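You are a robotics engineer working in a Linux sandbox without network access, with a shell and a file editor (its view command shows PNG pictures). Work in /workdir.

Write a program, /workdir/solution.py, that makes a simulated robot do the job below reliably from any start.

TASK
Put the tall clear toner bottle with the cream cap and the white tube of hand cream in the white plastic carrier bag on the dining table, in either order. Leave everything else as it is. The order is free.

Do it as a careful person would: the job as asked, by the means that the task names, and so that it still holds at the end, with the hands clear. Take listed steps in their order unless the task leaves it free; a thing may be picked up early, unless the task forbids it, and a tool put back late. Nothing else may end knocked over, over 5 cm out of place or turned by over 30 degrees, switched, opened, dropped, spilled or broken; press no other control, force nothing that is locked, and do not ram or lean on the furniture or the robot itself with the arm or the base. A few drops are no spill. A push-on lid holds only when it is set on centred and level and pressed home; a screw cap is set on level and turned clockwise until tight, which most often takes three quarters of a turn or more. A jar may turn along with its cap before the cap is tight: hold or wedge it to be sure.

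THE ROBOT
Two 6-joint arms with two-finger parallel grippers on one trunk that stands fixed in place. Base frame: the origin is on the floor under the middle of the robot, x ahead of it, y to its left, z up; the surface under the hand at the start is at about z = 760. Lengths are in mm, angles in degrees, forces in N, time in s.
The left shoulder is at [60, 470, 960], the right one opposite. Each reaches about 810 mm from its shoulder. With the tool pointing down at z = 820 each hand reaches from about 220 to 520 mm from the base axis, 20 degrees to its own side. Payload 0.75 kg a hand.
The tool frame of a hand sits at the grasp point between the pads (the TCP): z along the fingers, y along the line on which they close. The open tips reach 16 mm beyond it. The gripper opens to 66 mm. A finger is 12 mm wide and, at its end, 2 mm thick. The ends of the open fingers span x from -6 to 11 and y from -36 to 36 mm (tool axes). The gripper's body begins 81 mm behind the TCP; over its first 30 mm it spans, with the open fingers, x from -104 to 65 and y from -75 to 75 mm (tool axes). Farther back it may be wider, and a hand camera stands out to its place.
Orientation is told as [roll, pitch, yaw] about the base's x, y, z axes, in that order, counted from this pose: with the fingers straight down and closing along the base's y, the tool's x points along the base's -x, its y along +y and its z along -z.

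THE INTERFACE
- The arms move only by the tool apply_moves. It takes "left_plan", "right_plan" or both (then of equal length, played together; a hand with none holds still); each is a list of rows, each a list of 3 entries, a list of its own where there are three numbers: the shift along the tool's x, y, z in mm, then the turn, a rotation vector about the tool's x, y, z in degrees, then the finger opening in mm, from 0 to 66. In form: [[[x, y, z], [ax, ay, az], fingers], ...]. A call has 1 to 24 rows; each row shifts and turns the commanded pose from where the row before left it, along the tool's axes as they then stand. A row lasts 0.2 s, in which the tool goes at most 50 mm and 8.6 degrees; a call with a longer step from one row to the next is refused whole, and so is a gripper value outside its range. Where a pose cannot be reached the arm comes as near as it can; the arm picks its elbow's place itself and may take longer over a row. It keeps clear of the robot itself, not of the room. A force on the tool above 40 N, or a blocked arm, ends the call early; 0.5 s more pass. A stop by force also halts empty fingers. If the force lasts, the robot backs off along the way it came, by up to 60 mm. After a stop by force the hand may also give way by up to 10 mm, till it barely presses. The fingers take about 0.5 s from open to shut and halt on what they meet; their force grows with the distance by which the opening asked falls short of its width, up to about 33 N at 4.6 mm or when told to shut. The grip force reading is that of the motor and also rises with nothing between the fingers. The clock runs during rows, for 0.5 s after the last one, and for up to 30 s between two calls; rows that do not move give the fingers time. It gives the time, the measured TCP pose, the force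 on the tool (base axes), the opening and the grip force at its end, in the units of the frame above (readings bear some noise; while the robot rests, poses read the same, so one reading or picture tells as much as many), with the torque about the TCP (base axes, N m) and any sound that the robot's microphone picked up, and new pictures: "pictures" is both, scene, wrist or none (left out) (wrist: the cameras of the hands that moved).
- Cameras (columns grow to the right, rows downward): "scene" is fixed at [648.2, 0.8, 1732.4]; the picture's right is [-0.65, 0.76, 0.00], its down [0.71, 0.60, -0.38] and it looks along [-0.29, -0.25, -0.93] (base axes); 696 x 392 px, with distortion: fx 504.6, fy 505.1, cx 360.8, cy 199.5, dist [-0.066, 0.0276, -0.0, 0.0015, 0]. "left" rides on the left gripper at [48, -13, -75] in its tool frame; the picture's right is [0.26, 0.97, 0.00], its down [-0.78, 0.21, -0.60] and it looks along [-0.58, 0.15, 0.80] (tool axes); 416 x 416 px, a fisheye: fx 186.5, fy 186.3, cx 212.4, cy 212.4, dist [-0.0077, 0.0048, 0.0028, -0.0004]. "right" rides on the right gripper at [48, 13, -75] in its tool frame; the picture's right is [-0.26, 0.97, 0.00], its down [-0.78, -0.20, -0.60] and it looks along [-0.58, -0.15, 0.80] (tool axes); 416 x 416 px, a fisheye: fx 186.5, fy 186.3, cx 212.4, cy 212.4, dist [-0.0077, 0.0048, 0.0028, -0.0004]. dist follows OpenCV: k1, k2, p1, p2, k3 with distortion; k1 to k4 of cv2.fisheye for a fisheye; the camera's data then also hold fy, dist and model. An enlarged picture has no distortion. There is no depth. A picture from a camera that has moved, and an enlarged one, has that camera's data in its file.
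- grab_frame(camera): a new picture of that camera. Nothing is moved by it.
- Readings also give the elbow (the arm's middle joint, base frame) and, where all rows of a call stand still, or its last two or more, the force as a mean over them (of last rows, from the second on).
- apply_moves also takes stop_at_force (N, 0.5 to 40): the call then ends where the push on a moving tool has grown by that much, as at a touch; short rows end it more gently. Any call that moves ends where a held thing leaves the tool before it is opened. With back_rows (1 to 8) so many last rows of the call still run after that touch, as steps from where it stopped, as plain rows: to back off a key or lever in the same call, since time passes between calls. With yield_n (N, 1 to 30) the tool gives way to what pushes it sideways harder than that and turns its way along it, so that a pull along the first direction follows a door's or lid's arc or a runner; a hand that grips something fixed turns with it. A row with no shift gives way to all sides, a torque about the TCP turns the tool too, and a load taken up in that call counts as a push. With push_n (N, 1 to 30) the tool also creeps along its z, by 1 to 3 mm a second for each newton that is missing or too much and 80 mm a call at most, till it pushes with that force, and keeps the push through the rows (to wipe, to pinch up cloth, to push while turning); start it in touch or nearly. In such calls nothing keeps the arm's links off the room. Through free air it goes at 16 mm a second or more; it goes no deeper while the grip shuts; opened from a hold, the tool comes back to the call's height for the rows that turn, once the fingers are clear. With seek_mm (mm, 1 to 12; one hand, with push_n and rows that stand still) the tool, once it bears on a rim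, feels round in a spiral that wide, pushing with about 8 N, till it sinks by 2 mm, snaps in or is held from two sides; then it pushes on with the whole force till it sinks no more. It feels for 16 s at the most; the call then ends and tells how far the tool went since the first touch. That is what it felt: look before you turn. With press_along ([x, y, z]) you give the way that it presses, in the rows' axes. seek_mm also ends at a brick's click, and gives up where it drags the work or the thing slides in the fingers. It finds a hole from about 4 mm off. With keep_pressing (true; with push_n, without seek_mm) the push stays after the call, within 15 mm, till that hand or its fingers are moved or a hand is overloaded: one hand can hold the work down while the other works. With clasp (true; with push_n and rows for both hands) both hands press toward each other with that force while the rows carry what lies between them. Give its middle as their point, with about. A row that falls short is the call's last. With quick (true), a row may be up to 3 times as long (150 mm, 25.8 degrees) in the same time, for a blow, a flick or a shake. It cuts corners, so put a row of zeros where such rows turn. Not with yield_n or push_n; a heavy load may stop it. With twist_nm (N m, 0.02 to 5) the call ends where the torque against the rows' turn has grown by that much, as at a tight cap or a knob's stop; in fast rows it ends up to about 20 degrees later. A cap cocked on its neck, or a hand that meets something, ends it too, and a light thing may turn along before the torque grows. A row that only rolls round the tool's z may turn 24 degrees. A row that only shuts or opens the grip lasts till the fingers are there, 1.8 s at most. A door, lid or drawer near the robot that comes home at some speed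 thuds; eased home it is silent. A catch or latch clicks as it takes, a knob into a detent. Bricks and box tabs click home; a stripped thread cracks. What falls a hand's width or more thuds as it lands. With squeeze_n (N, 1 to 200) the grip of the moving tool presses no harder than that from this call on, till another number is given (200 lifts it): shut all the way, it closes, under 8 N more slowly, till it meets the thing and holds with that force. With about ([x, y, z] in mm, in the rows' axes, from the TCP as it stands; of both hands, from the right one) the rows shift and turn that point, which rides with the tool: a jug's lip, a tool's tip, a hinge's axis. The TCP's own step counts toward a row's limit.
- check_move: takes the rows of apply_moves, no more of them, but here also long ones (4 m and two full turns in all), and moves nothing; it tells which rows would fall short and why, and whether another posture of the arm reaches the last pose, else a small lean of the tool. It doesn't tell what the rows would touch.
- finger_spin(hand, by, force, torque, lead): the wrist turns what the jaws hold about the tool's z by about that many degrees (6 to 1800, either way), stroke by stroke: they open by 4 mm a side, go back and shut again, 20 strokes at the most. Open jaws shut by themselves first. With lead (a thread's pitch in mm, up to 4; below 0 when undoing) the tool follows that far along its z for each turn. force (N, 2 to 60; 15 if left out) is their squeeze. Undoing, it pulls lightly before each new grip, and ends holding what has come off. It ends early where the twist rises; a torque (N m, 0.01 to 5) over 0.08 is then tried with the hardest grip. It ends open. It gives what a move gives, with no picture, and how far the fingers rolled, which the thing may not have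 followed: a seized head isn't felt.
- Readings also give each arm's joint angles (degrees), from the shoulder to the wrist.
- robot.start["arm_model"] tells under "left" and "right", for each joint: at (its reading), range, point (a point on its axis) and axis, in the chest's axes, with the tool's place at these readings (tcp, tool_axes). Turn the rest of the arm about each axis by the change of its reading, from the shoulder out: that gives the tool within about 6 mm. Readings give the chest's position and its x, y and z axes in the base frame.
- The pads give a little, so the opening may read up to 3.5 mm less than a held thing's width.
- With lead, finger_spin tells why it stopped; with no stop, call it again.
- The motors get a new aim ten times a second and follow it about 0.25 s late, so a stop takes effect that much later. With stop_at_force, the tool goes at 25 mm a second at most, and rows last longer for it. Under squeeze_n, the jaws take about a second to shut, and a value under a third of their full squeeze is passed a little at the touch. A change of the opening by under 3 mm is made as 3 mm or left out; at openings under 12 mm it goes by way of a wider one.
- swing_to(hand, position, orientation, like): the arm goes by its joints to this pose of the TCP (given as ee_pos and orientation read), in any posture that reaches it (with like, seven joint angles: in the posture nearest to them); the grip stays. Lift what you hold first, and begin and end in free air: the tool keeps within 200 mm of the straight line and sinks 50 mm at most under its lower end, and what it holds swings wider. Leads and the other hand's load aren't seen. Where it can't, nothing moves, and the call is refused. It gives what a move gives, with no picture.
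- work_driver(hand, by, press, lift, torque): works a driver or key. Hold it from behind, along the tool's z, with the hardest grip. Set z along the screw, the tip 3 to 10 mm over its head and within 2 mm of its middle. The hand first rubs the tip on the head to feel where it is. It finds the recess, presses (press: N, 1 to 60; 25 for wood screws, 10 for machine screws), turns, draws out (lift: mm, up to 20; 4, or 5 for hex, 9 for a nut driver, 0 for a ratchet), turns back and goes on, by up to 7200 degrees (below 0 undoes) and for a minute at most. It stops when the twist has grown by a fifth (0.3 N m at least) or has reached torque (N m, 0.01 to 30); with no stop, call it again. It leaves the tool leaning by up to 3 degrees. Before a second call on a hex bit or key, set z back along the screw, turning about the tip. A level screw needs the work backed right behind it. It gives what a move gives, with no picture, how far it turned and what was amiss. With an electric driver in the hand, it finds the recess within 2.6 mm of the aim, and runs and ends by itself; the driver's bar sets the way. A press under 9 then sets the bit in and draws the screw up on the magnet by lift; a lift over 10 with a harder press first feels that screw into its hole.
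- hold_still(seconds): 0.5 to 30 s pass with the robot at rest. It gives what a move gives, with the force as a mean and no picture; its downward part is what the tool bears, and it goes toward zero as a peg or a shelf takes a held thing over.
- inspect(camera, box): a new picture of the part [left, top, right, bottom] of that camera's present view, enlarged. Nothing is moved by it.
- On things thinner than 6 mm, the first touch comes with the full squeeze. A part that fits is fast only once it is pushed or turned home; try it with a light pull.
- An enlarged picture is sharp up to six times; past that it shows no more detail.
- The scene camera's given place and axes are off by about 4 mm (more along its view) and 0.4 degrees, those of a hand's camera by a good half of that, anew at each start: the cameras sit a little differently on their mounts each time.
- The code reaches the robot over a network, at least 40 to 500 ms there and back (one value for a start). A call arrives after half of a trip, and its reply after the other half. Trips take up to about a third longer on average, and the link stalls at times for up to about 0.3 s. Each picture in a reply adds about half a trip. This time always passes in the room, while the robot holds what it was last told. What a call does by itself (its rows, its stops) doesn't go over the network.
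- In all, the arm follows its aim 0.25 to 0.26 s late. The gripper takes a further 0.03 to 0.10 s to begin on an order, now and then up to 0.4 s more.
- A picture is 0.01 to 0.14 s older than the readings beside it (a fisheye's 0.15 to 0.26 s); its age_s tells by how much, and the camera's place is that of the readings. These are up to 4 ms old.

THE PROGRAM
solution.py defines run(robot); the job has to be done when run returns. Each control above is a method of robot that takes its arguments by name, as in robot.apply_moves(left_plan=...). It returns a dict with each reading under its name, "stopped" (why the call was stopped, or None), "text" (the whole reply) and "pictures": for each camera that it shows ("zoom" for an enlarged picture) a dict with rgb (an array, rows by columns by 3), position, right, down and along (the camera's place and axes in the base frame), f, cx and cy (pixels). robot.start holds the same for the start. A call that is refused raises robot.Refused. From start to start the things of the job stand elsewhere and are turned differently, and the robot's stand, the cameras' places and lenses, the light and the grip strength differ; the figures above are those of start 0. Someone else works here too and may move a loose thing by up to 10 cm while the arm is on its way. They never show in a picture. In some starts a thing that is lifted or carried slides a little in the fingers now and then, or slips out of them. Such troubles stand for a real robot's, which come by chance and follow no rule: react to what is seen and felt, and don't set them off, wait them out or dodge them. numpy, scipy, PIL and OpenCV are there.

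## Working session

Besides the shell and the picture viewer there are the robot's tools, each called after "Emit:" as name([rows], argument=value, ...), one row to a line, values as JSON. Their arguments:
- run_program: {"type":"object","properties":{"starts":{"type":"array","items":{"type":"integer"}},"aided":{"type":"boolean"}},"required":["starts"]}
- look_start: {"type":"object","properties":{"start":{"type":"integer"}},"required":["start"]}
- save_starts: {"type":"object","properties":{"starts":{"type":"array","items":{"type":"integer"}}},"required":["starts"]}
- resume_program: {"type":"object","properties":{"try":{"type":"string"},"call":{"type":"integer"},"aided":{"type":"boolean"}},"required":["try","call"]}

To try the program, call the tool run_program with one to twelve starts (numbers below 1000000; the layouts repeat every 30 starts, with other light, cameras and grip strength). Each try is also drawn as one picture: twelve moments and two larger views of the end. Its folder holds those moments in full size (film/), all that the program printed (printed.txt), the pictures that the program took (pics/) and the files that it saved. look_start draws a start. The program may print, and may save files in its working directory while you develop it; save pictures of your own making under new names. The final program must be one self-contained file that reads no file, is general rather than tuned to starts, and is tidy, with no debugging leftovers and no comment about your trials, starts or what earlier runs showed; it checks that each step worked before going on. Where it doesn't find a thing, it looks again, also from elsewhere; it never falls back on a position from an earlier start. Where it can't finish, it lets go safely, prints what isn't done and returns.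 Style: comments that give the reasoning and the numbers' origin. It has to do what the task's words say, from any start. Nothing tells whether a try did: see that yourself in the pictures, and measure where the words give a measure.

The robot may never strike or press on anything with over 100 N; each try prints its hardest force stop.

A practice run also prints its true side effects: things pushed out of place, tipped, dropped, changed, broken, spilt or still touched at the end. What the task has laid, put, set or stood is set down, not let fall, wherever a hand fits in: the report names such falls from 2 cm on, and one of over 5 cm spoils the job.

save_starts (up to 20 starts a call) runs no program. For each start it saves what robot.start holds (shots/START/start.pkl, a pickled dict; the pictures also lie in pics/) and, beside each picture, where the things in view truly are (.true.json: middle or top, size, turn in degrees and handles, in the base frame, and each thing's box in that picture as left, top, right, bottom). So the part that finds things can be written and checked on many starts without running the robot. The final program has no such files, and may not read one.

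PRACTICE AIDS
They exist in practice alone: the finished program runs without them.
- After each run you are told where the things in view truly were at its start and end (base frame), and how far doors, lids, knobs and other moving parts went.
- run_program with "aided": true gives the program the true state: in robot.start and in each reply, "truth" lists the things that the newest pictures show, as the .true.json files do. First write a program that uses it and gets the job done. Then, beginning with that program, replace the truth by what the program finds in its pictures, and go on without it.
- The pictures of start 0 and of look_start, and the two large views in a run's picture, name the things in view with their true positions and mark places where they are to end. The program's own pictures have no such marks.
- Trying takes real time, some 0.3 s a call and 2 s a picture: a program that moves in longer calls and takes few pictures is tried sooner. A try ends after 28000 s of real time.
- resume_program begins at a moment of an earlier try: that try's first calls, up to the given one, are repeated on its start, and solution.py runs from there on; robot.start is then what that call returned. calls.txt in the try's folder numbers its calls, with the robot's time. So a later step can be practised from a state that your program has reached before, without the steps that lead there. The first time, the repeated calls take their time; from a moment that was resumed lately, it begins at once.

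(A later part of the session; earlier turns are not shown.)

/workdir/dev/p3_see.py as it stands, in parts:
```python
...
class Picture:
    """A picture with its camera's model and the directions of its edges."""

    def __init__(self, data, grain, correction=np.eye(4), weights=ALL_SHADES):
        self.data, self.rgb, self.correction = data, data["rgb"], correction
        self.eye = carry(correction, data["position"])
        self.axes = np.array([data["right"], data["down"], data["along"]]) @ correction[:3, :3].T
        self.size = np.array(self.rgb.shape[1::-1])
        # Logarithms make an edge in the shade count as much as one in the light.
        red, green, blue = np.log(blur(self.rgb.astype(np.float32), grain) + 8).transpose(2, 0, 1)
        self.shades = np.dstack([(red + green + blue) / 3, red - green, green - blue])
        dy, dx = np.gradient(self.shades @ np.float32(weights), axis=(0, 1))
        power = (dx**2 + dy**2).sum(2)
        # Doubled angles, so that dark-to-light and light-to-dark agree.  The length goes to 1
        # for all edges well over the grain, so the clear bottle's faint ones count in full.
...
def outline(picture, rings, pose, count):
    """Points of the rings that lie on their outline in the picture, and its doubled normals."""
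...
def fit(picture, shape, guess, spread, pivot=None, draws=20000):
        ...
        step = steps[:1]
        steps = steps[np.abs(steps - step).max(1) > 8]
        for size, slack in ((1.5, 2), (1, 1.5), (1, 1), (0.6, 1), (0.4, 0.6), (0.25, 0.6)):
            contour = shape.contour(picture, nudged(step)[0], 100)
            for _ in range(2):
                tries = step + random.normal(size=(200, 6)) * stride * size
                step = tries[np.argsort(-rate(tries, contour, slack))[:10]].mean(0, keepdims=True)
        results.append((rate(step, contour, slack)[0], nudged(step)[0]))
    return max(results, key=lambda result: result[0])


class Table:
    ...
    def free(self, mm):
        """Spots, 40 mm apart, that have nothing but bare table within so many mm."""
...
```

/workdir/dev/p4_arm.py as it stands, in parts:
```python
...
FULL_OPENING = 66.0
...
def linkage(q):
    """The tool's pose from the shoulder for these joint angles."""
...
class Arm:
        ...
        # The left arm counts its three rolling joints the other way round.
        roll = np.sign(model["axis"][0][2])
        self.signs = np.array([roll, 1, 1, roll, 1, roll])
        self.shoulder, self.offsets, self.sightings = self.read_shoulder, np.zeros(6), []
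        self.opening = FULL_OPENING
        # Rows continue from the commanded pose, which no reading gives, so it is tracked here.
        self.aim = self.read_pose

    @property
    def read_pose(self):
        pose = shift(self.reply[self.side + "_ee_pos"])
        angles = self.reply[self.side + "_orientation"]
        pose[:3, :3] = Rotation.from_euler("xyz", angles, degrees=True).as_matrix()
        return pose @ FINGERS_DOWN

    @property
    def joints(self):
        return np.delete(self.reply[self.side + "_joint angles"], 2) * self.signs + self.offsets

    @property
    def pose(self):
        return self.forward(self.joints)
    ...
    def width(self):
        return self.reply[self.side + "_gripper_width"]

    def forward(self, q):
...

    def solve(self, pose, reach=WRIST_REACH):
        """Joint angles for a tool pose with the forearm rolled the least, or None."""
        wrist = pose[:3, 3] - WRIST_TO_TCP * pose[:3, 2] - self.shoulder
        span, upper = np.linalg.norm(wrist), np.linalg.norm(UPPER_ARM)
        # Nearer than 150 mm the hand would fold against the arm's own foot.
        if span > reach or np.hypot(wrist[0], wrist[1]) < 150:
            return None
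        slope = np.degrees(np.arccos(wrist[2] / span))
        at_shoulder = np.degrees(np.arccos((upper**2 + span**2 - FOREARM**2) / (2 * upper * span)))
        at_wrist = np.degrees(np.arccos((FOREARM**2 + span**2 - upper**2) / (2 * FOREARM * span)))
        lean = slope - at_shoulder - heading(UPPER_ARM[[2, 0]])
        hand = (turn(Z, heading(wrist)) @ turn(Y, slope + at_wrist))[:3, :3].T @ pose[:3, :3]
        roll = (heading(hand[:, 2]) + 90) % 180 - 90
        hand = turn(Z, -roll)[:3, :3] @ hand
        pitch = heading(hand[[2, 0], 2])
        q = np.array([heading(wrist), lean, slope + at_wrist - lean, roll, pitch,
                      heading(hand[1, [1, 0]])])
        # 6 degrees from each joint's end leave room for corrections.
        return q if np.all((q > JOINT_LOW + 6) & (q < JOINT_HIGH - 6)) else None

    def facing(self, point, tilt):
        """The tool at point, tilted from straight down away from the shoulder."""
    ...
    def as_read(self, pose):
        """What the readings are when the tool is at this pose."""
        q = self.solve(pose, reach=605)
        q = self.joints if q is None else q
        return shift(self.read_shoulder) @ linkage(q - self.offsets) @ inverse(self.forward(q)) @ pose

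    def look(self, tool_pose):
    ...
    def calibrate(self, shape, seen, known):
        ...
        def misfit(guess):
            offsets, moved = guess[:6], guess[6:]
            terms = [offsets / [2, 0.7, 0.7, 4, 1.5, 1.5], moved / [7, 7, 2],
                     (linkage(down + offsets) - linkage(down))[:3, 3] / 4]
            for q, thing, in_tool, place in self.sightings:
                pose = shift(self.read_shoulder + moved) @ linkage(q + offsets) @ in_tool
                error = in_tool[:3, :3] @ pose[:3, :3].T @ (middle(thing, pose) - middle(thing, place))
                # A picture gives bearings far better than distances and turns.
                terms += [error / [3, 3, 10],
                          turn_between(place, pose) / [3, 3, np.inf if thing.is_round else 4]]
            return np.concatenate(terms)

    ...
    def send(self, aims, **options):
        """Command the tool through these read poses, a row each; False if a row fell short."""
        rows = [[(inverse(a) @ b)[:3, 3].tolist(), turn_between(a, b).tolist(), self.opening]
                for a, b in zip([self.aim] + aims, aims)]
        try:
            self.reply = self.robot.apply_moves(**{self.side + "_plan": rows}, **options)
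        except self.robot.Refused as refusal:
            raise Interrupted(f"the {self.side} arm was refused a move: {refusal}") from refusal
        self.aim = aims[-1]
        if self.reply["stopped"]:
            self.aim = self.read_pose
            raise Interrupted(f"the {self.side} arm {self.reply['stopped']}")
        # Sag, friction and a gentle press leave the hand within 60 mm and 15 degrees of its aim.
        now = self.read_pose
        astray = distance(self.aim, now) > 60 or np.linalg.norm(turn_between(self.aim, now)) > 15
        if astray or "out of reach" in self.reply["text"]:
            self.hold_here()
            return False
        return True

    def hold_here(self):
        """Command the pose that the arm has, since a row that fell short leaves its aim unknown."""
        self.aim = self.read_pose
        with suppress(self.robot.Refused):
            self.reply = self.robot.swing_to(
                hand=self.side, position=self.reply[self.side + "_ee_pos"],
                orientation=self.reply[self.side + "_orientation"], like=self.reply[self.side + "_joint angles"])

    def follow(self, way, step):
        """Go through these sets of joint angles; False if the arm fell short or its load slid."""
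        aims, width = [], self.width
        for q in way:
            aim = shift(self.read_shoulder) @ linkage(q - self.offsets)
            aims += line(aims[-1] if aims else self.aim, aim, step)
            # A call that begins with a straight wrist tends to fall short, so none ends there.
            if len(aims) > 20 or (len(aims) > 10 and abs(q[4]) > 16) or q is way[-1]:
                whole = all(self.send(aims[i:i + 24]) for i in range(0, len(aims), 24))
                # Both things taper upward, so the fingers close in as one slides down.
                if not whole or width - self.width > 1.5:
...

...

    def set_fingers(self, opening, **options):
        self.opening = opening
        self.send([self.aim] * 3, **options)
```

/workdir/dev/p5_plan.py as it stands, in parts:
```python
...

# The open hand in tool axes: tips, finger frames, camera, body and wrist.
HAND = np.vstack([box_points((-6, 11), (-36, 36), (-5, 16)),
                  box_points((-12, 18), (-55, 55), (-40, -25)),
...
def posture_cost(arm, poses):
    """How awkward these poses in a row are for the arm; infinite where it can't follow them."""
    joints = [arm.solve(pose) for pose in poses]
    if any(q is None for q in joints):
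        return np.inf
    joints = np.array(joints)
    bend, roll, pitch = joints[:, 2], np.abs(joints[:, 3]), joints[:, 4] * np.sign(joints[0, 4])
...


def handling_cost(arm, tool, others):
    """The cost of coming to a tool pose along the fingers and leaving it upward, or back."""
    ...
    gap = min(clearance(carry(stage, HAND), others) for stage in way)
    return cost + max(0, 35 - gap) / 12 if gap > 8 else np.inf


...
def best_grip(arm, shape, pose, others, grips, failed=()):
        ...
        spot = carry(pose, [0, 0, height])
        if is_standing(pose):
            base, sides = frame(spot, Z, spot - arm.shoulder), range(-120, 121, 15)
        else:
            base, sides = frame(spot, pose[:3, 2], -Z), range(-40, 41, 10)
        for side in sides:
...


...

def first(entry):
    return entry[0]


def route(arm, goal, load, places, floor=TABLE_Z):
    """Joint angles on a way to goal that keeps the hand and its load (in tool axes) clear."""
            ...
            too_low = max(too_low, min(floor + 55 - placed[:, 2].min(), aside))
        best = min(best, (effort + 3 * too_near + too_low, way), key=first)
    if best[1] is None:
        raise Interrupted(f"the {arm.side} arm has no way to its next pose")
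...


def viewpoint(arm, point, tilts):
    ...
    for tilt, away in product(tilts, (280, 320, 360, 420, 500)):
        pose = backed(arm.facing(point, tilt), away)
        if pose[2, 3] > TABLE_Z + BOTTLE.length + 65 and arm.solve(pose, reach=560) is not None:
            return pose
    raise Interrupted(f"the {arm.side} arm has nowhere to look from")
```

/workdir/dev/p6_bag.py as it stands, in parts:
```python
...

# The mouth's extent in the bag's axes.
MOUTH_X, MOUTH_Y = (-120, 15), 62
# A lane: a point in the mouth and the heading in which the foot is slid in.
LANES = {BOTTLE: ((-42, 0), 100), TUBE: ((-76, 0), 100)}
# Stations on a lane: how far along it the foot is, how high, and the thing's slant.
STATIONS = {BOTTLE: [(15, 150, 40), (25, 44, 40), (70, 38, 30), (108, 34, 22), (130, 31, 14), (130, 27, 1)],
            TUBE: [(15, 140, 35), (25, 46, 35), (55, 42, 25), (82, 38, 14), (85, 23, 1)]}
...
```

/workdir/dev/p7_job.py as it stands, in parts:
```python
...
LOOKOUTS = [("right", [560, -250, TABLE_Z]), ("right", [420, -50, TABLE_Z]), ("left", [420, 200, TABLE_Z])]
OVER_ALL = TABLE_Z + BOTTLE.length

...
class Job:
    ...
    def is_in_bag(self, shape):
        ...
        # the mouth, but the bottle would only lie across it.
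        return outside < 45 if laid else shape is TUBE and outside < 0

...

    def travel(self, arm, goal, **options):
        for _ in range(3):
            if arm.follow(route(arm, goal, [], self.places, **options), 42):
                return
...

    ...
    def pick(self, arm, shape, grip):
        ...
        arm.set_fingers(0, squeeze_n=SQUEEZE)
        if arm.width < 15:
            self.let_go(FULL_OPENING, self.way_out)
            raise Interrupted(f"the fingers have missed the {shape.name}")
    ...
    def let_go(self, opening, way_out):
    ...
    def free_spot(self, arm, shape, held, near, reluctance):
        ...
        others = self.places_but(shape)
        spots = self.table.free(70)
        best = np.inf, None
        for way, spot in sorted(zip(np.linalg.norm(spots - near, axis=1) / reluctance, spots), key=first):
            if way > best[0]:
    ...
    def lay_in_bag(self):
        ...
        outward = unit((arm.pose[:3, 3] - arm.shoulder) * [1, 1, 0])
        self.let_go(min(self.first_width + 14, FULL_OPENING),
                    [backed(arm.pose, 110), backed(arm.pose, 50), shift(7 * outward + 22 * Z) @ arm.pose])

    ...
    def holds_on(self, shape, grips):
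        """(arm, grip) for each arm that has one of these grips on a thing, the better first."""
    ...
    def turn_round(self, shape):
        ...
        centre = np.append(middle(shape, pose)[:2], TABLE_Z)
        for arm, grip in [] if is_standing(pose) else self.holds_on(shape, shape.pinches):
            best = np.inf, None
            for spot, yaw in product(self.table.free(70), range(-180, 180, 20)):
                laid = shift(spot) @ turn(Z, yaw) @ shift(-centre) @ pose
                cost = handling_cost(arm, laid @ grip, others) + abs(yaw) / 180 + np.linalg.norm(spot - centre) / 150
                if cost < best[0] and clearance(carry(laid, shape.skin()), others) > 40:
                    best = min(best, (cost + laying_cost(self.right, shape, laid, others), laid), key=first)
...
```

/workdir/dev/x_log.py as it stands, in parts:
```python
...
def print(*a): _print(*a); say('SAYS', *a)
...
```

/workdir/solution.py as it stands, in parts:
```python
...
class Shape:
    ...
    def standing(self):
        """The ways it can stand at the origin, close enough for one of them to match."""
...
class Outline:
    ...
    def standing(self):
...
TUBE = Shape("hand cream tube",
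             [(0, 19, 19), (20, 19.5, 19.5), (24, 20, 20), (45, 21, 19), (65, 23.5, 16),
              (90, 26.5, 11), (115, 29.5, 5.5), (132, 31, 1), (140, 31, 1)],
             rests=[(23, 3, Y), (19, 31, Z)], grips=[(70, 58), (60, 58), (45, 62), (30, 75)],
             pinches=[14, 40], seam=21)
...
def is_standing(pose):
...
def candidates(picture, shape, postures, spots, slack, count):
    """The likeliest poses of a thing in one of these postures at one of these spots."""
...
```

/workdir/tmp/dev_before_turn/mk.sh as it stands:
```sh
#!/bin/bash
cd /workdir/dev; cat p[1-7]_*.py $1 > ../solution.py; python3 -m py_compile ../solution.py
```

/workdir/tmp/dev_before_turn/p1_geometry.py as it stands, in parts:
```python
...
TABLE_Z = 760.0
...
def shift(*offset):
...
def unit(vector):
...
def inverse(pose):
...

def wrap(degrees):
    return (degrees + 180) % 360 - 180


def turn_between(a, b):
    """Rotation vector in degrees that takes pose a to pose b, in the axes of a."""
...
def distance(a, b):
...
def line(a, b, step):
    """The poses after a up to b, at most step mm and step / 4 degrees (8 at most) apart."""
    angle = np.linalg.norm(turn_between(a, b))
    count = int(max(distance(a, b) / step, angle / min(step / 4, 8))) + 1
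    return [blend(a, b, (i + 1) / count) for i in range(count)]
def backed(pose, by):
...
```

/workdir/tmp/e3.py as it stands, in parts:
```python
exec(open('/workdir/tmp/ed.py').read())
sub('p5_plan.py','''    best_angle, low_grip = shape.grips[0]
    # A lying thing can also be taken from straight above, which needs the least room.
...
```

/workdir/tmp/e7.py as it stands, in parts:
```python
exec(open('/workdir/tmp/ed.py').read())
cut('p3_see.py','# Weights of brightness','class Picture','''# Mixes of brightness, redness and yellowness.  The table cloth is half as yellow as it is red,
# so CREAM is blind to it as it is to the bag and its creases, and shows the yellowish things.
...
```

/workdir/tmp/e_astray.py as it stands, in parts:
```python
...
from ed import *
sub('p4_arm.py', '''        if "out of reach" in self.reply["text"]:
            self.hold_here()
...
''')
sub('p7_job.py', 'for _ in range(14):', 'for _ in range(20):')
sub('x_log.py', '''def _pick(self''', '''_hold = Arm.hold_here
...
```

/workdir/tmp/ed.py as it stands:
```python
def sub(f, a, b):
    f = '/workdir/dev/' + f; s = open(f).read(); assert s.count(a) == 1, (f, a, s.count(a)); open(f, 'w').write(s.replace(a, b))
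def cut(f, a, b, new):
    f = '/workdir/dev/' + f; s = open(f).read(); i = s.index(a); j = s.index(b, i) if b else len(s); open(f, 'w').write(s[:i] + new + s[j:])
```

```bash
cd /workdir; grep -h "HOLD" runs/029_*/log.txt | sort | uniq -c | head -30; python3 - <<'P'
import pickle,glob,numpy as np,collections
D=collections.defaultdict(list)
for f in glob.glob('/workdir/runs/029_*/log.pkl'):
    for who,d,a in pickle.load(open(f,'rb'))['lags']: D[who[-1] if who else ''].append((d,a))
for k,v in D.items():
    v=np.array(v); print(k,len(v),np.percentile(v,[50,95,100],axis=0).T.round(1).tolist())
P
ls runs/029_start521 runs/029_start521/film
```

```text
travel 276 [[6.3, 13.2, 17.0], [1.1, 1.9, 2.1]]
approach 109 [[4.1, 9.6, 17.1], [0.5, 1.5, 2.0]]
pick 40 [[4.1, 8.3, 16.1], [0.5, 1.6, 1.8]]
withdraw 163 [[18.0, 27.8, 33.9], [1.9, 2.8, 3.2]]
carry_to 95 [[5.4, 31.6, 37.8], [1.1, 3.0, 3.3]]
lay_in_bag 178 [[4.8, 21.9, 27.8], [0.7, 2.4, 2.9]]
let_go 28 [[5.6, 10.8, 14.9], [0.6, 1.3, 1.7]]
set_down 8 [[5.6, 18.6, 18.8], [0.7, 2.0, 2.0]]
lower_and_let_go 28 [[5.5, 11.8, 13.5], [0.5, 1.1, 1.6]]
runs/029_start521:
calls.txt
film
film.png
log.pkl
log.txt
pics
printed.txt
solution.py

runs/029_start521/film:
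00_0s.png
01_19s.png
02_44s.png
03_69s.png
04_91s.png
05_116s.png
06_150s.png
07_189s.png
08_225s.png
09_273s.png
10_337s.png
11_400s.png
```

View /workdir/runs/029_start521/film.png

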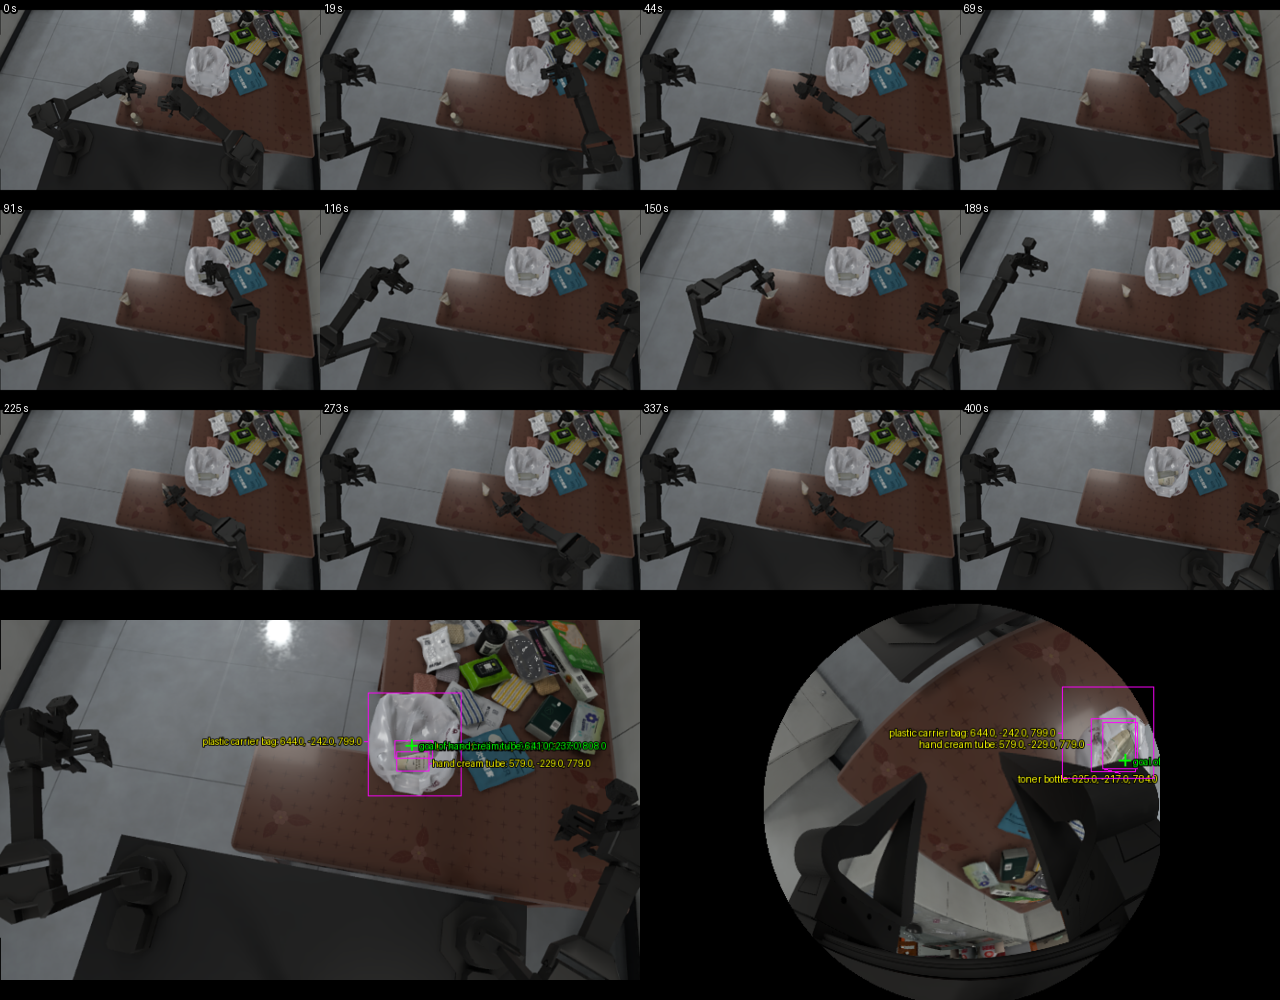

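```bash
cd /workdir; cat > tmp/ends.py <<'P'
import sys,glob,json,numpy as np
from PIL import Image,ImageDraw
runs=sorted(sum([glob.glob(f'/workdir/runs/{p}_start*') for p in sys.argv[1:]],[]))
W=320; out=Image.new('RGB',(W*4,W*((len(runs)+3)//4)))
for i,r in enumerate(runs):
    z=sorted(glob.glob(r+'/pics/*zoom*.png'),key=lambda f:int(f.split('/')[-1].split('_')[0]))
    # the last enlarged picture that shows the whole bag
    f=None
    for c in z[::-1]:
        j=json.load(open(c[:-4]+'.json')); f=c; break
    im=Image.open(f).convert('RGB'); im.thumbnail((W,W)); out.paste(im,(W*(i%4),W*(i//4))); ImageDraw.Draw(out).text((W*(i%4)+4,W*(i//4)+4),r[-3:],fill=(255,255,0))
out.save('/workdir/tmp/ends.png')
P
python3 tmp/ends.py 029; ls runs/029_start510/pics | tail -5
```

```text
120_zoom.png
121_zoom.json
121_zoom.png
122_zoom.json
122_zoom.png
```

View /workdir/tmp/ends.png

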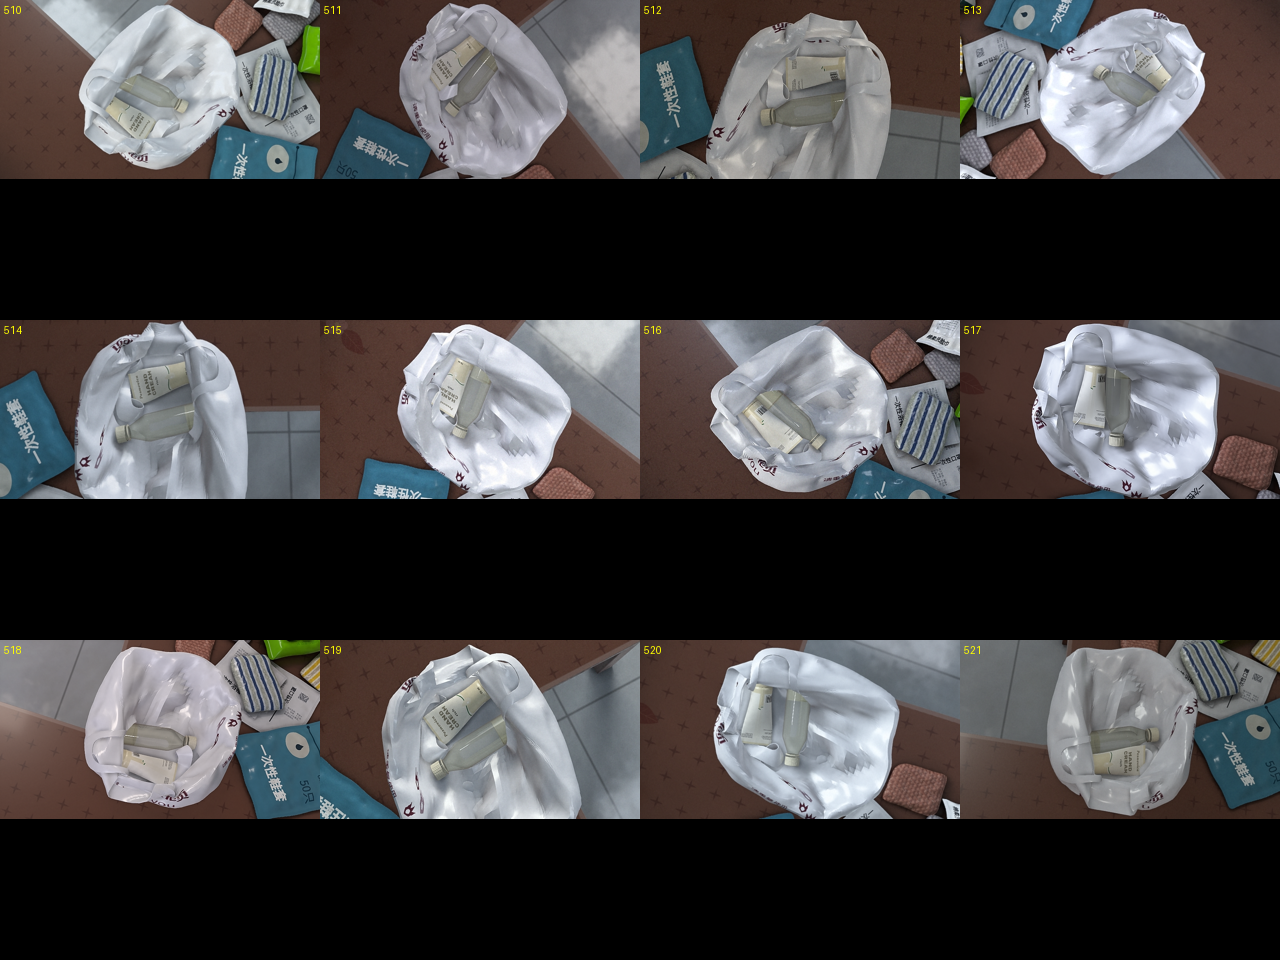

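```bash
cd /workdir; cp -r dev tmp/dev_029; cat > tmp/e_tidy.py <<'P'
import sys; sys.path.insert(0,'/workdir/tmp')
from ed import *
sub('p4_arm.py', '''        # Sag, friction and a gentle press leave the hand within 60 mm and 15 degrees of its aim.
        now = self.read_pose
        astray = distance(self.aim, now) > 60 or np.linalg.norm(turn_between(self.aim, now)) > 15
''', '''        # Sag and friction leave the hand up to 40 mm and 4 degrees behind; far more means it is lost.
        now = self.read_pose
        astray = distance(self.aim, now) > 60 or np.linalg.norm(turn_between(self.aim, now)) > 10
''')
sub('p4_arm.py', '''            offsets, moved = guess[:6], guess[6:]
''', '''            offsets, moved = guess[:6], guess[6:]
            # Each term is in units of its likely size; the rolling joints are read the worst.
''')
sub('p4_arm.py', '''        return shift(self.read_shoulder) @ linkage(q - self.offsets) @ inverse(self.forward(q)) @ pose
''', '''        return self.read_at(q) @ inverse(self.forward(q)) @ pose
''')
sub('p4_arm.py', '''            aim = shift(self.read_shoulder) @ linkage(q - self.offsets)
            aims += line(aims[-1] if aims else self.aim, aim, step)
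''', '''            aims += line(aims[-1] if aims else self.aim, self.read_at(q), step)
''')
sub('p4_arm.py', '''    def solve(self, pose''', '''    def read_at(self, q):
        return shift(self.read_shoulder) @ linkage(q - self.offsets)

    def solve(self, pose''')
sub('p4_arm.py', '''        with suppress(self.robot.Refused):
            self.reply = self.robot.swing_to(
                hand=self.side, position=self.reply[self.side + "_ee_pos"],
                orientation=self.reply[self.side + "_orientation"], like=self.reply[self.side + "_joint angles"])
''', '''        with suppress(self.robot.Refused):
            self.reply = self.robot.swing_to(hand=self.side, position=self.reading("ee_pos"),
                                             orientation=self.reading("orientation"),
                                             like=self.reading("joint angles"))
''')
sub('p4_arm.py', '''    @property
    def read_pose(self):
        pose = shift(self.reply[self.side + "_ee_pos"])
        angles = self.reply[self.side + "_orientation"]
        pose[:3, :3] = Rotation.from_euler("xyz", angles, degrees=True).as_matrix()
''', '''    def reading(self, name):
        return self.reply[f"{self.side}_{name}"]

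    @property
    def read_pose(self):
        pose = shift(self.reading("ee_pos"))
        pose[:3, :3] = Rotation.from_euler("xyz", self.reading("orientation"), degrees=True).as_matrix()
''')
sub('p4_arm.py', '''        return np.delete(self.reply[self.side + "_joint angles"], 2) * self.signs + self.offsets
''', '''        # Seven angles are read, but the third belongs to no joint of these arms.
        return np.delete(self.reading("joint angles"), 2) * self.signs + self.offsets
''')
sub('p4_arm.py', '''self.reply[self.side + "_gripper_width"]''', '''self.reading("gripper_width")''')
sub('p4_arm.py', '''    def set_fingers(self, opening, **options):
''', '''    def set_fingers(self, opening, **options):
        """Open or shut the fingers; three still rows give them the half second that they take."""
''')
sub('p1_geometry.py', '''    angle = np.linalg.norm(turn_between(a, b))
''', '''    # A row may shift by 50 mm and turn by 8.6 degrees.
    angle = np.linalg.norm(turn_between(a, b))
''')
sub('p3_see.py', '''    """A picture with its camera's model and the directions of its edges."""
''', '''    """A picture with its camera's model and the directions of its edges.

    grain is the blur, in pixels, that evens out its noise; correction moves the camera from
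    where the readings put it to where it is believed to be.
    """
''')
sub('p3_see.py', '''    return max(results, key=lambda result: result[0])
''', '''    return max(results, key=first)
''')
sub('p5_plan.py', '''def first(entry):
    return entry[0]


''', '')
sub('p1_geometry.py', '''def wrap(degrees):
    return (degrees + 180) % 360 - 180
''', '''def first(entry):
    return entry[0]
''')
sub('p5_plan.py', '''    """How awkward these poses in a row are for the arm; infinite where it can't follow them."""
''', '''    """How awkward these poses in a row are for the arm; infinite where it can't follow them.

    The unit, here and in all other costs, is what 60 degrees of forearm roll are worth.
    """
''')
sub('p5_plan.py', '''    return cost + max(0, 35 - gap) / 12 if gap > 8 else np.inf
''', '''    # The calibrated hand is good to about 8 mm; 35 mm also cover its lag while it moves.
    return cost + max(0, 35 - gap) / 12 if gap > 8 else np.inf
''')
sub('p5_plan.py', '''# The open hand in tool axes: tips, finger frames, camera, body and wrist.
''', '''# The open hand in tool axes, from the gripper's given sizes: tips, finger frames (two boxes),
# camera, body (two boxes) and wrist.
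''')
sub('p5_plan.py', '''        best = min(best, (effort + 3 * too_near + too_low, way), key=first)
''', '''        # A millimetre too near a thing is worse than any detour over it by 100 mm.
        best = min(best, (effort + 3 * too_near + too_low, way), key=first)
''')
sub('p5_plan.py', '''        pose = backed(arm.facing(point, tilt), away)
''', '''        pose = backed(arm.facing(point, tilt), away)
        # 65 mm over the tallest thing cover the tips' length and the uncalibrated arm's errors.
''')
sub('p6_bag.py', '''# The mouth's extent in the bag's axes.
''', '''# The mouth's extent in the bag's axes, measured like its outline.
''')
sub('p6_bag.py', '''slid in.
LANES''', '''slid in.  Both run across the
# mouth, about square to the right arm, and leave the things side by side.
LANES''')
sub('p6_bag.py', '''and the thing's slant.
''', '''and the thing's slant.  The foot
# comes down from well over the film, and goes under the far rim without touching the floor,
# which it would drag along.  When the top end has passed the near rim, the thing is laid flat.
''')
sub('p7_job.py', '''        for arm, grip in [] if is_standing(pose) else self.holds_on(shape, shape.pinches):
''', '''        if is_standing(pose):
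            return False
        for arm, grip in self.holds_on(shape, shape.pinches):
''')
sub('p7_job.py', '''                cost = handling_cost(arm, laid @ grip, others) + abs(yaw) / 180 + np.linalg.norm(spot - centre) / 150
''', '''                # A pinch holds poorly, so each half turn and each 150 mm cost a unit.
                cost = abs(yaw) / 180 + np.linalg.norm(spot - centre) / 150
                cost += handling_cost(arm, laid @ grip, others)
''')
sub('p7_job.py', '''        return outside < 45 if laid''', '''        return outside < 45 if laid''')
sub('p7_job.py', '''        if arm.width < 15:
''', '''        # Wherever they are gripped, both things are over 20 mm thick.
        if arm.width < 15:
''')
sub('p7_job.py', '''        self.let_go(min(self.first_width + 14, FULL_OPENING),
''', '''        # The fingers open by only 7 mm a side, so as not to push the other thing or the film.
        self.let_go(min(self.first_width + 14, FULL_OPENING),
''')
sub('p7_job.py', '''        spots = self.table.free(70)
        best = np.inf, None
''', '''        # 70 mm of bare table keep it from the table's edge and leave room for the open fingers.
        spots = self.table.free(70)
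        best = np.inf, None
''')
sub('p7_job.py', '''    def travel(self, arm, goal, **options):
''', '''    def travel(self, arm, goal, **options):
        """Move an empty hand, at close to a row's 50 mm; a load goes at 30 mm a row."""
''')
sub('p7_job.py', '''OVER_ALL = TABLE_Z''', '''# Where the things' places aren't known yet, a hand stays above the taller of them.
OVER_ALL = TABLE_Z''')
P
python3 tmp/e_tidy.py; bash dev/mk.sh; awk 'length>104{print FILENAME":"FNR": "length": "$0}' solution.py; python3 -m pyflakes solution.py 2>&1 | head; grep -n "wrap(" solution.py dev/x_*.py tmp/lib.py | head; python3 - <<'P'
import ast,re
s=open('/workdir/solution.py').read(); t=ast.parse(s)
names=[n.name for n in ast.walk(t) if isinstance(n,(ast.FunctionDef,ast.ClassDef))]+[x.id for n in t.body if isinstance(n,ast.Assign) for tt in n.targets for x in ast.walk(tt) if isinstance(x,ast.Name)]+[n.attr for n in ast.walk(t) if isinstance(n,ast.Attribute) and isinstance(n.ctx,ast.Store)]
print([n for n in set(names) if len(re.findall(r'\b'+n+r'\b',s))<2])
P
wc solution.py
```

```text
solution.py:114: 105:         self.parts += [(self.rings(np.linspace(low, high, 4), 36), share) for low, high, share in insets]
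solution.py:148: 110:             shows = ring[:, :2] @ unit(carry(inverse(pose), picture.eye) - Z * self.seam)[:2] > ring[0, 0] / 2
solution.py:211: 105:                171, 185, 179, 177, 175, 165, 155, 137, 132, 131, 137, 144, 153, 152, 159, 168, 168, 174],
solution.py:695: 107:     if pitch.min() < 8 or np.any((pitch < 20) & (roll > 10)) or np.abs(np.diff(joints, axis=0)).max() > 60:
solution.py:741: 107:             cost += sum(distance(backed(tool, BACK_OFF), backed(other, BACK_OFF)) < 30 for other in failed)
solution.py:823: 108: STATIONS = {BOTTLE: [(15, 150, 40), (25, 44, 40), (70, 38, 30), (108, 34, 22), (130, 31, 14), (130, 27, 1)],
solution.py:857: 107: LOOKOUTS = [("right", [560, -250, TABLE_Z]), ("right", [420, -50, TABLE_Z]), ("left", [420, 200, TABLE_Z])]
solution.py:864: 107:     score, pose, _ = max((entry for entry in sightings if entry[2] > TINTED), key=first, default=(0, 0, 0))
solution.py:1031: 106:         score, seen = fit(picture, shape, pose, [error, error, error / 3, 2.5, 2.5, spin(shape, pose, 4)])
solution.py:1039: 106:         score, seen = self.sight(arm, shape, known, error, FAINT if self.confirm_place(shape) else LIKELY)
solution.py:1060: 109:                               [8, 1.5, 6, 1 if shape.is_round else 8, 8, 1.5], pivot=np.zeros(3), draws=3000)
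solution.py:1061: 108:             results.append((score - 0.03 * bool(slid) - shape.misfit(grip_height(held), width) / 100, held))
solution.py:1173: 106:         for way, spot in sorted(zip(np.linalg.norm(spots - near, axis=1) / reluctance, spots), key=first):
solution.py:1233: 106:                     [backed(arm.pose, 110), backed(arm.pose, 50), shift(7 * outward + 22 * Z) @ arm.pose])
solution.py:1282: 108:                     best = min(best, (cost + laying_cost(self.right, shape, laid, others), laid), key=first)
solution.py:1298: 110:         if not any(self.detours > 2 and self.bag_it(other) or self.move_along(other) for other in shapes[1:]):
python3.13: No module named pyflakes
[]
 1342  8458 65911 solution.py
```

```bash
cd /workdir; python3 - <<'P'
import sys; sys.path.insert(0,'/workdir/tmp')
from ed import *
sub('p5_plan.py', "        # A millimetre too near a thing is worse than any detour over it by 100 mm.\n", "        # A knock is far worse than a detour: each mm too near counts as rising 150 mm more.\n")
P
bash dev/mk.sh x_log.py; python3 - <<'P'
import numpy as np, importlib.util
sp=importlib.util.spec_from_file_location('s','/workdir/solution.py'); 
import os; os.chdir('/tmp'); m=importlib.util.module_from_spec(sp); sp.loader.exec_module(m)
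print(m.candidates(None,m.TUBE,m.TUBE.standing(),np.zeros((0,3)),3,4))
P
```

```text
[]
```

Emit:
run_program(starts=[522,523,524,525,526,527,528,529,530,531,532,533], aided=false)

```text
start 522: the program ran to its end; ended at 203 s after 163 calls; force stops 0; side effects: none; picture: runs/030_start522/film.png
truly, at the start (base frame, mm): toner bottle middle [383.0, 131.0, 859.0], turned -173.0 degrees; plastic carrier bag middle [644.0, -248.0, 806.0]; hand cream tube middle [515.0, 217.0, 830.0], turned 109.0 degrees; toner bottle cap middle [383.0, 131.0, 953.0], turned -173.0 degrees
truly, at the end (base frame, mm): toner bottle middle [627.0, -205.0, 784.0], turned 7.0 degrees; plastic carrier bag middle [645.0, -238.0, 796.0]; hand cream tube middle [552.0, -215.0, 773.0], turned 6.0 degrees
truly, parts that move: wipe pack lid turns from 0 (shut) to 160 (open) degrees: -0 at the start, -0 to -0 on the way, -0 at the end
The toner bottle is in the bag.
The hand cream tube is in the bag.

start 523: the program ran to its end; ended at 334 s after 205 calls; force stops 0; side effects: none; picture: runs/030_start523/film.png
truly, at the start (base frame, mm): toner bottle middle [473.0, 78.0, 859.0], turned 99.0 degrees; plastic carrier bag middle [694.0, -248.0, 806.0]; hand cream tube middle [519.0, 199.0, 830.0], turned -147.0 degrees; toner bottle cap middle [473.0, 78.0, 953.0], turned 99.0 degrees
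truly, at the end (base frame, mm): toner bottle middle [671.0, -215.0, 784.0], turned -166.0 degrees; plastic carrier bag middle [673.0, -241.0, 794.0]; hand cream tube middle [610.0, -229.0, 773.0], turned 2.0 degrees
Looking again, because the right arm stopped in row 6 (right hand): the held thing left the tool; the commanded pose is now the measured one.
The toner bottle is in the bag.
The hand cream tube is in the bag.

start 524: the program ran to its end; ended at 196 s after 134 calls; force stops 0; side effects: none; picture: runs/030_start524/film.png
truly, at the start (base frame, mm): toner bottle middle [414.0, 25.0, 859.0], turned 16.0 degrees; plastic carrier bag middle [644.0, -247.0, 806.0]; hand cream tube middle [441.0, 116.0, 830.0], turned 11.0 degrees; toner bottle cap middle [414.0, 25.0, 953.0], turned 16.0 degrees
truly, at the end (base frame, mm): toner bottle middle [617.0, -218.0, 783.0], turned -173.0 degrees; plastic carrier bag middle [638.0, -242.0, 796.0]; hand cream tube middle [570.0, -225.0, 773.0], turned -175.0 degrees
truly, parts that move: wipe pack lid turns from 0 (shut) to 160 (open) degrees: -0 at the start, -0 to -0 on the way, -0 at the end
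Looking again, because the hand cream tube has slipped in the fingers.
The toner bottle is in the bag.
The hand cream tube is in the bag.

start 525: the program ran to its end; ended at 151 s after 101 calls; force stops 0; side effects: none; picture: runs/030_start525/film.png
truly, at the start (base frame, mm): toner bottle middle [257.0, 74.0, 859.0], turned -86.0 degrees; plastic carrier bag middle [644.0, -247.0, 806.0]; hand cream tube middle [332.0, 97.0, 830.0], turned -71.0 degrees; toner bottle cap middle [257.0, 74.0, 953.0], turned -86.0 degrees
truly, at the end (base frame, mm): toner bottle middle [618.0, -222.0, 784.0], turned -160.0 degrees; plastic carrier bag middle [629.0, -251.0, 796.0]; hand cream tube middle [549.0, -256.0, 773.0], turned -157.0 degrees
truly, parts that move: wipe pack lid turns from 0 (shut) to 160 (open) degrees: -0 at the start, -0 to -0 on the way, -0 at the end
The toner bottle is in the bag.
The hand cream tube is in the bag.

start 526: the program ran to its end; ended at 206 s after 142 calls; force stops 0; side effects: none; picture: runs/030_start526/film.png
truly, at the start (base frame, mm): toner bottle middle [396.0, 98.0, 859.0], turned -166.0 degrees; plastic carrier bag middle [644.0, -247.0, 806.0]; hand cream tube middle [544.0, 137.0, 830.0], turned -53.0 degrees; toner bottle cap middle [396.0, 98.0, 953.0], turned -166.0 degrees
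truly, at the end (base frame, mm): toner bottle middle [620.0, -203.0, 784.0], turned 13.0 degrees; plastic carrier bag middle [639.0, -238.0, 795.0]; hand cream tube middle [558.0, -219.0, 773.0], turned -163.0 degrees
truly, parts that move: wipe pack lid turns from 0 (shut) to 160 (open) degrees: -0 at the start, -0 to -0 on the way, -0 at the end
The toner bottle is in the bag.
The hand cream tube is in the bag.

start 527: the program ran to its end; ended at 148 s after 95 calls; force stops 0; side effects: none; picture: runs/030_start527/film.png
truly, at the start (base frame, mm): toner bottle middle [219.0, 11.0, 859.0], turned -85.0 degrees; plastic carrier bag middle [644.0, -297.0, 806.0]; hand cream tube middle [532.0, 81.0, 830.0], turned -93.0 degrees; toner bottle cap middle [219.0, 11.0, 953.0], turned -85.0 degrees
truly, at the end (base frame, mm): toner bottle middle [621.0, -268.0, 784.0], turned -163.0 degrees; plastic carrier bag middle [636.0, -291.0, 797.0]; hand cream tube middle [550.0, -286.0, 773.0], turned -162.0 degrees
truly, parts that move: wipe pack lid turns from 0 (shut) to 160 (open) degrees: -0 at the start, -0 to -0 on the way, -0 at the end
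The toner bottle is in the bag.
The hand cream tube is in the bag.

start 528: the program ran to its end; ended at 1481 s after 893 calls; force stops 0; side effects: none; picture: runs/030_start528/film.png
truly, at the start (base frame, mm): toner bottle middle [262.0, 100.0, 859.0], turned 168.0 degrees; plastic carrier bag middle [644.0, -198.0, 806.0]; hand cream tube middle [521.0, 278.0, 830.0], turned -112.0 degrees; toner bottle cap middle [262.0, 100.0, 953.0], turned 168.0 degrees
truly, at the end (base frame, mm): toner bottle middle [262.0, 100.0, 859.0], turned 168.0 degrees; plastic carrier bag middle [636.0, -198.0, 799.0]; hand cream tube middle [593.0, -179.0, 773.0], turned 11.0 degrees
Looking again, because the toner bottle is not to be seen.
Looking again, because the toner bottle is not to be seen.
Looking again, because the toner bottle is not to be seen.
Looking again, because the toner bottle is not to be seen.
Looking again, because the toner bottle is not to be seen.
Looking again, because the toner bottle is not to be seen.
Looking again, because the toner bottle is not to be seen.
Looking again, because the toner bottle is not to be seen.
Looking again, because the toner bottle is not to be seen.
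Looking again, because the toner bottle is not to be seen.
Looking again, because the toner bottle is not to be seen.
Looking again, because the toner bottle is not to be seen.
Looking again, because the toner bottle is not to be seen.
Looking again, because the toner bottle is not to be seen.
Looking again, because the toner bottle is not to be seen.
Looking again, because the toner bottle is not to be seen.
Looking again, because the toner bottle is not to be seen.
Looking again, because the toner bottle is not to be seen.
The toner bottle is NOT in the bag.
The hand cream tube is in the bag.

start 529: the program ran to its end; ended at 208 s after 141 calls; force stops 0; side effects: none; picture: runs/030_start529/film.png
truly, at the start (base frame, mm): toner bottle middle [341.0, -7.0, 859.0], turned 159.0 degrees; plastic carrier bag middle [644.0, -247.0, 806.0]; hand cream tube middle [545.0, 3.0, 830.0], turned -23.0 degrees; toner bottle cap middle [341.0, -7.0, 953.0], turned 159.0 degrees
truly, at the end (base frame, mm): toner bottle middle [605.0, -219.0, 783.0], turned 14.0 degrees; plastic carrier bag middle [629.0, -246.0, 795.0]; hand cream tube middle [560.0, -229.0, 779.0], turned -169.0 degrees
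truly, parts that move: wipe pack lid turns from 0 (shut) to 160 (open) degrees: -0 at the start, -0 to -0 on the way, -0 at the end
Looking again, because the hand cream tube has slipped in the fingers.
The toner bottle is in the bag.
The hand cream tube is in the bag.

start 530: the program ran to its end; ended at 347 s after 263 calls; force stops 0; side effects: none; picture: runs/030_start530/film.png
truly, at the start (base frame, mm): toner bottle middle [389.0, 298.0, 859.0], turned 148.0 degrees; plastic carrier bag middle [644.0, -198.0, 806.0]; hand cream tube middle [527.0, 289.0, 830.0], turned -144.0 degrees; toner bottle cap middle [389.0, 298.0, 953.0], turned 148.0 degrees
truly, at the end (base frame, mm): toner bottle middle [609.0, -162.0, 783.0], turned 17.0 degrees; plastic carrier bag middle [629.0, -192.0, 796.0]; hand cream tube middle [556.0, -173.0, 773.0], turned 7.0 degrees
truly, parts that move: wipe pack lid turns from 0 (shut) to 160 (open) degrees: -0 at the start, -0 to -0 on the way, -0 at the end
The toner bottle is in the bag.
The hand cream tube is in the bag.

start 531: the program ran to its end; ended at 1072 s after 649 calls; force stops 0; side effects: none; picture: runs/030_start531/film.png
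truly, at the start (base frame, mm): toner bottle middle [356.0, 122.0, 859.0], turned -34.0 degrees; plastic carrier bag middle [644.0, -247.0, 806.0]; hand cream tube middle [345.0, 227.0, 830.0], turned -71.0 degrees; toner bottle cap middle [356.0, 122.0, 953.0], turned -34.0 degrees
truly, at the end (base frame, mm): toner bottle middle [605.0, -218.0, 784.0], turned -166.0 degrees; plastic carrier bag middle [642.0, -244.0, 799.0]; hand cream tube middle [345.0, 227.0, 830.0], turned -71.0 degrees
truly, parts that move: wipe pack lid turns from 0 (shut) to 160 (open) degrees: -0 at the start, -0 to -0 on the way, -0 at the end
Looking again, because the hand cream tube is not to be seen.
Looking again, because the hand cream tube is not to be seen.
Looking again, because the hand cream tube is not to be seen.
Looking again, because the hand cream tube is not to be seen.
Looking again, because the hand cream tube is not to be seen.
Looking again, because the hand cream tube is not to be seen.
Looking again, because the hand cream tube is not to be seen.
Looking again, because the hand cream tube is not to be seen.
Looking again, because the right hand does not see the hand cream tube where it was.
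Looking again, because the hand cream tube is not to be seen.
Looking again, because the hand cream tube is not to be seen.
Looking again, because the hand cream tube is not to be seen.
Looking again, because no hand has a clear grip on the hand cream tube.
Looking again, because no hand has a clear grip on the hand cream tube.
Looking again, because no hand has a clear grip on the hand cream tube.
Looking again, because no hand has a clear grip on the hand cream tube.
Looking again, because no hand has a clear grip on the hand cream tube.
Looking again, because no hand has a clear grip on the hand cream tube.
Looking again, because no hand has a clear grip on the hand cream tube.
The toner bottle is in the bag.
The hand cream tube is NOT in the bag.

start 532: the program ran to its end; ended at 242 s after 137 calls; force stops 0; side effects: none; picture: runs/030_start532/film.png
truly, at the start (base frame, mm): toner bottle middle [418.0, 102.0, 859.0], turned -128.0 degrees; plastic carrier bag middle [644.0, -248.0, 806.0]; hand cream tube middle [585.0, 80.0, 830.0], turned -91.0 degrees; toner bottle cap middle [418.0, 102.0, 953.0], turned -128.0 degrees
truly, at the end (base frame, mm): toner bottle middle [620.0, -217.0, 783.0], turned 14.0 degrees; plastic carrier bag middle [636.0, -242.0, 796.0]; hand cream tube middle [544.0, -227.0, 773.0], turned -174.0 degrees
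truly, parts that move: wipe pack lid turns from 0 (shut) to 160 (open) degrees: -0 at the start, -0 to -0 on the way, -0 at the end
The toner bottle is in the bag.
The hand cream tube is in the bag.

start 533: the program ran to its end; ended at 338 s after 254 calls; force stops 0; side effects: none; picture: runs/030_start533/film.png
truly, at the start (base frame, mm): toner bottle middle [398.0, 128.0, 859.0], turned 178.0 degrees; plastic carrier bag middle [644.0, -297.0, 806.0]; hand cream tube middle [475.0, -47.0, 830.0], turned 97.0 degrees; toner bottle cap middle [398.0, 128.0, 953.0], turned 178.0 degrees
truly, at the end (base frame, mm): toner bottle middle [627.0, -265.0, 784.0], turned 18.0 degrees; plastic carrier bag middle [634.0, -297.0, 796.0]; hand cream tube middle [554.0, -274.0, 773.0], turned -172.0 degrees
truly, parts that move: wipe pack lid turns from 0 (shut) to 160 (open) degrees: -0 at the start, -0 to -0 on the way, -0 at the end
Looking again, because the hand cream tube has slipped in the fingers.
Looking again, because the carrier bag has been moved.
Looking again, because the hand cream tube has slipped in the fingers.
The toner bottle is in the bag.
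The hand cream tube is in the bag.
```

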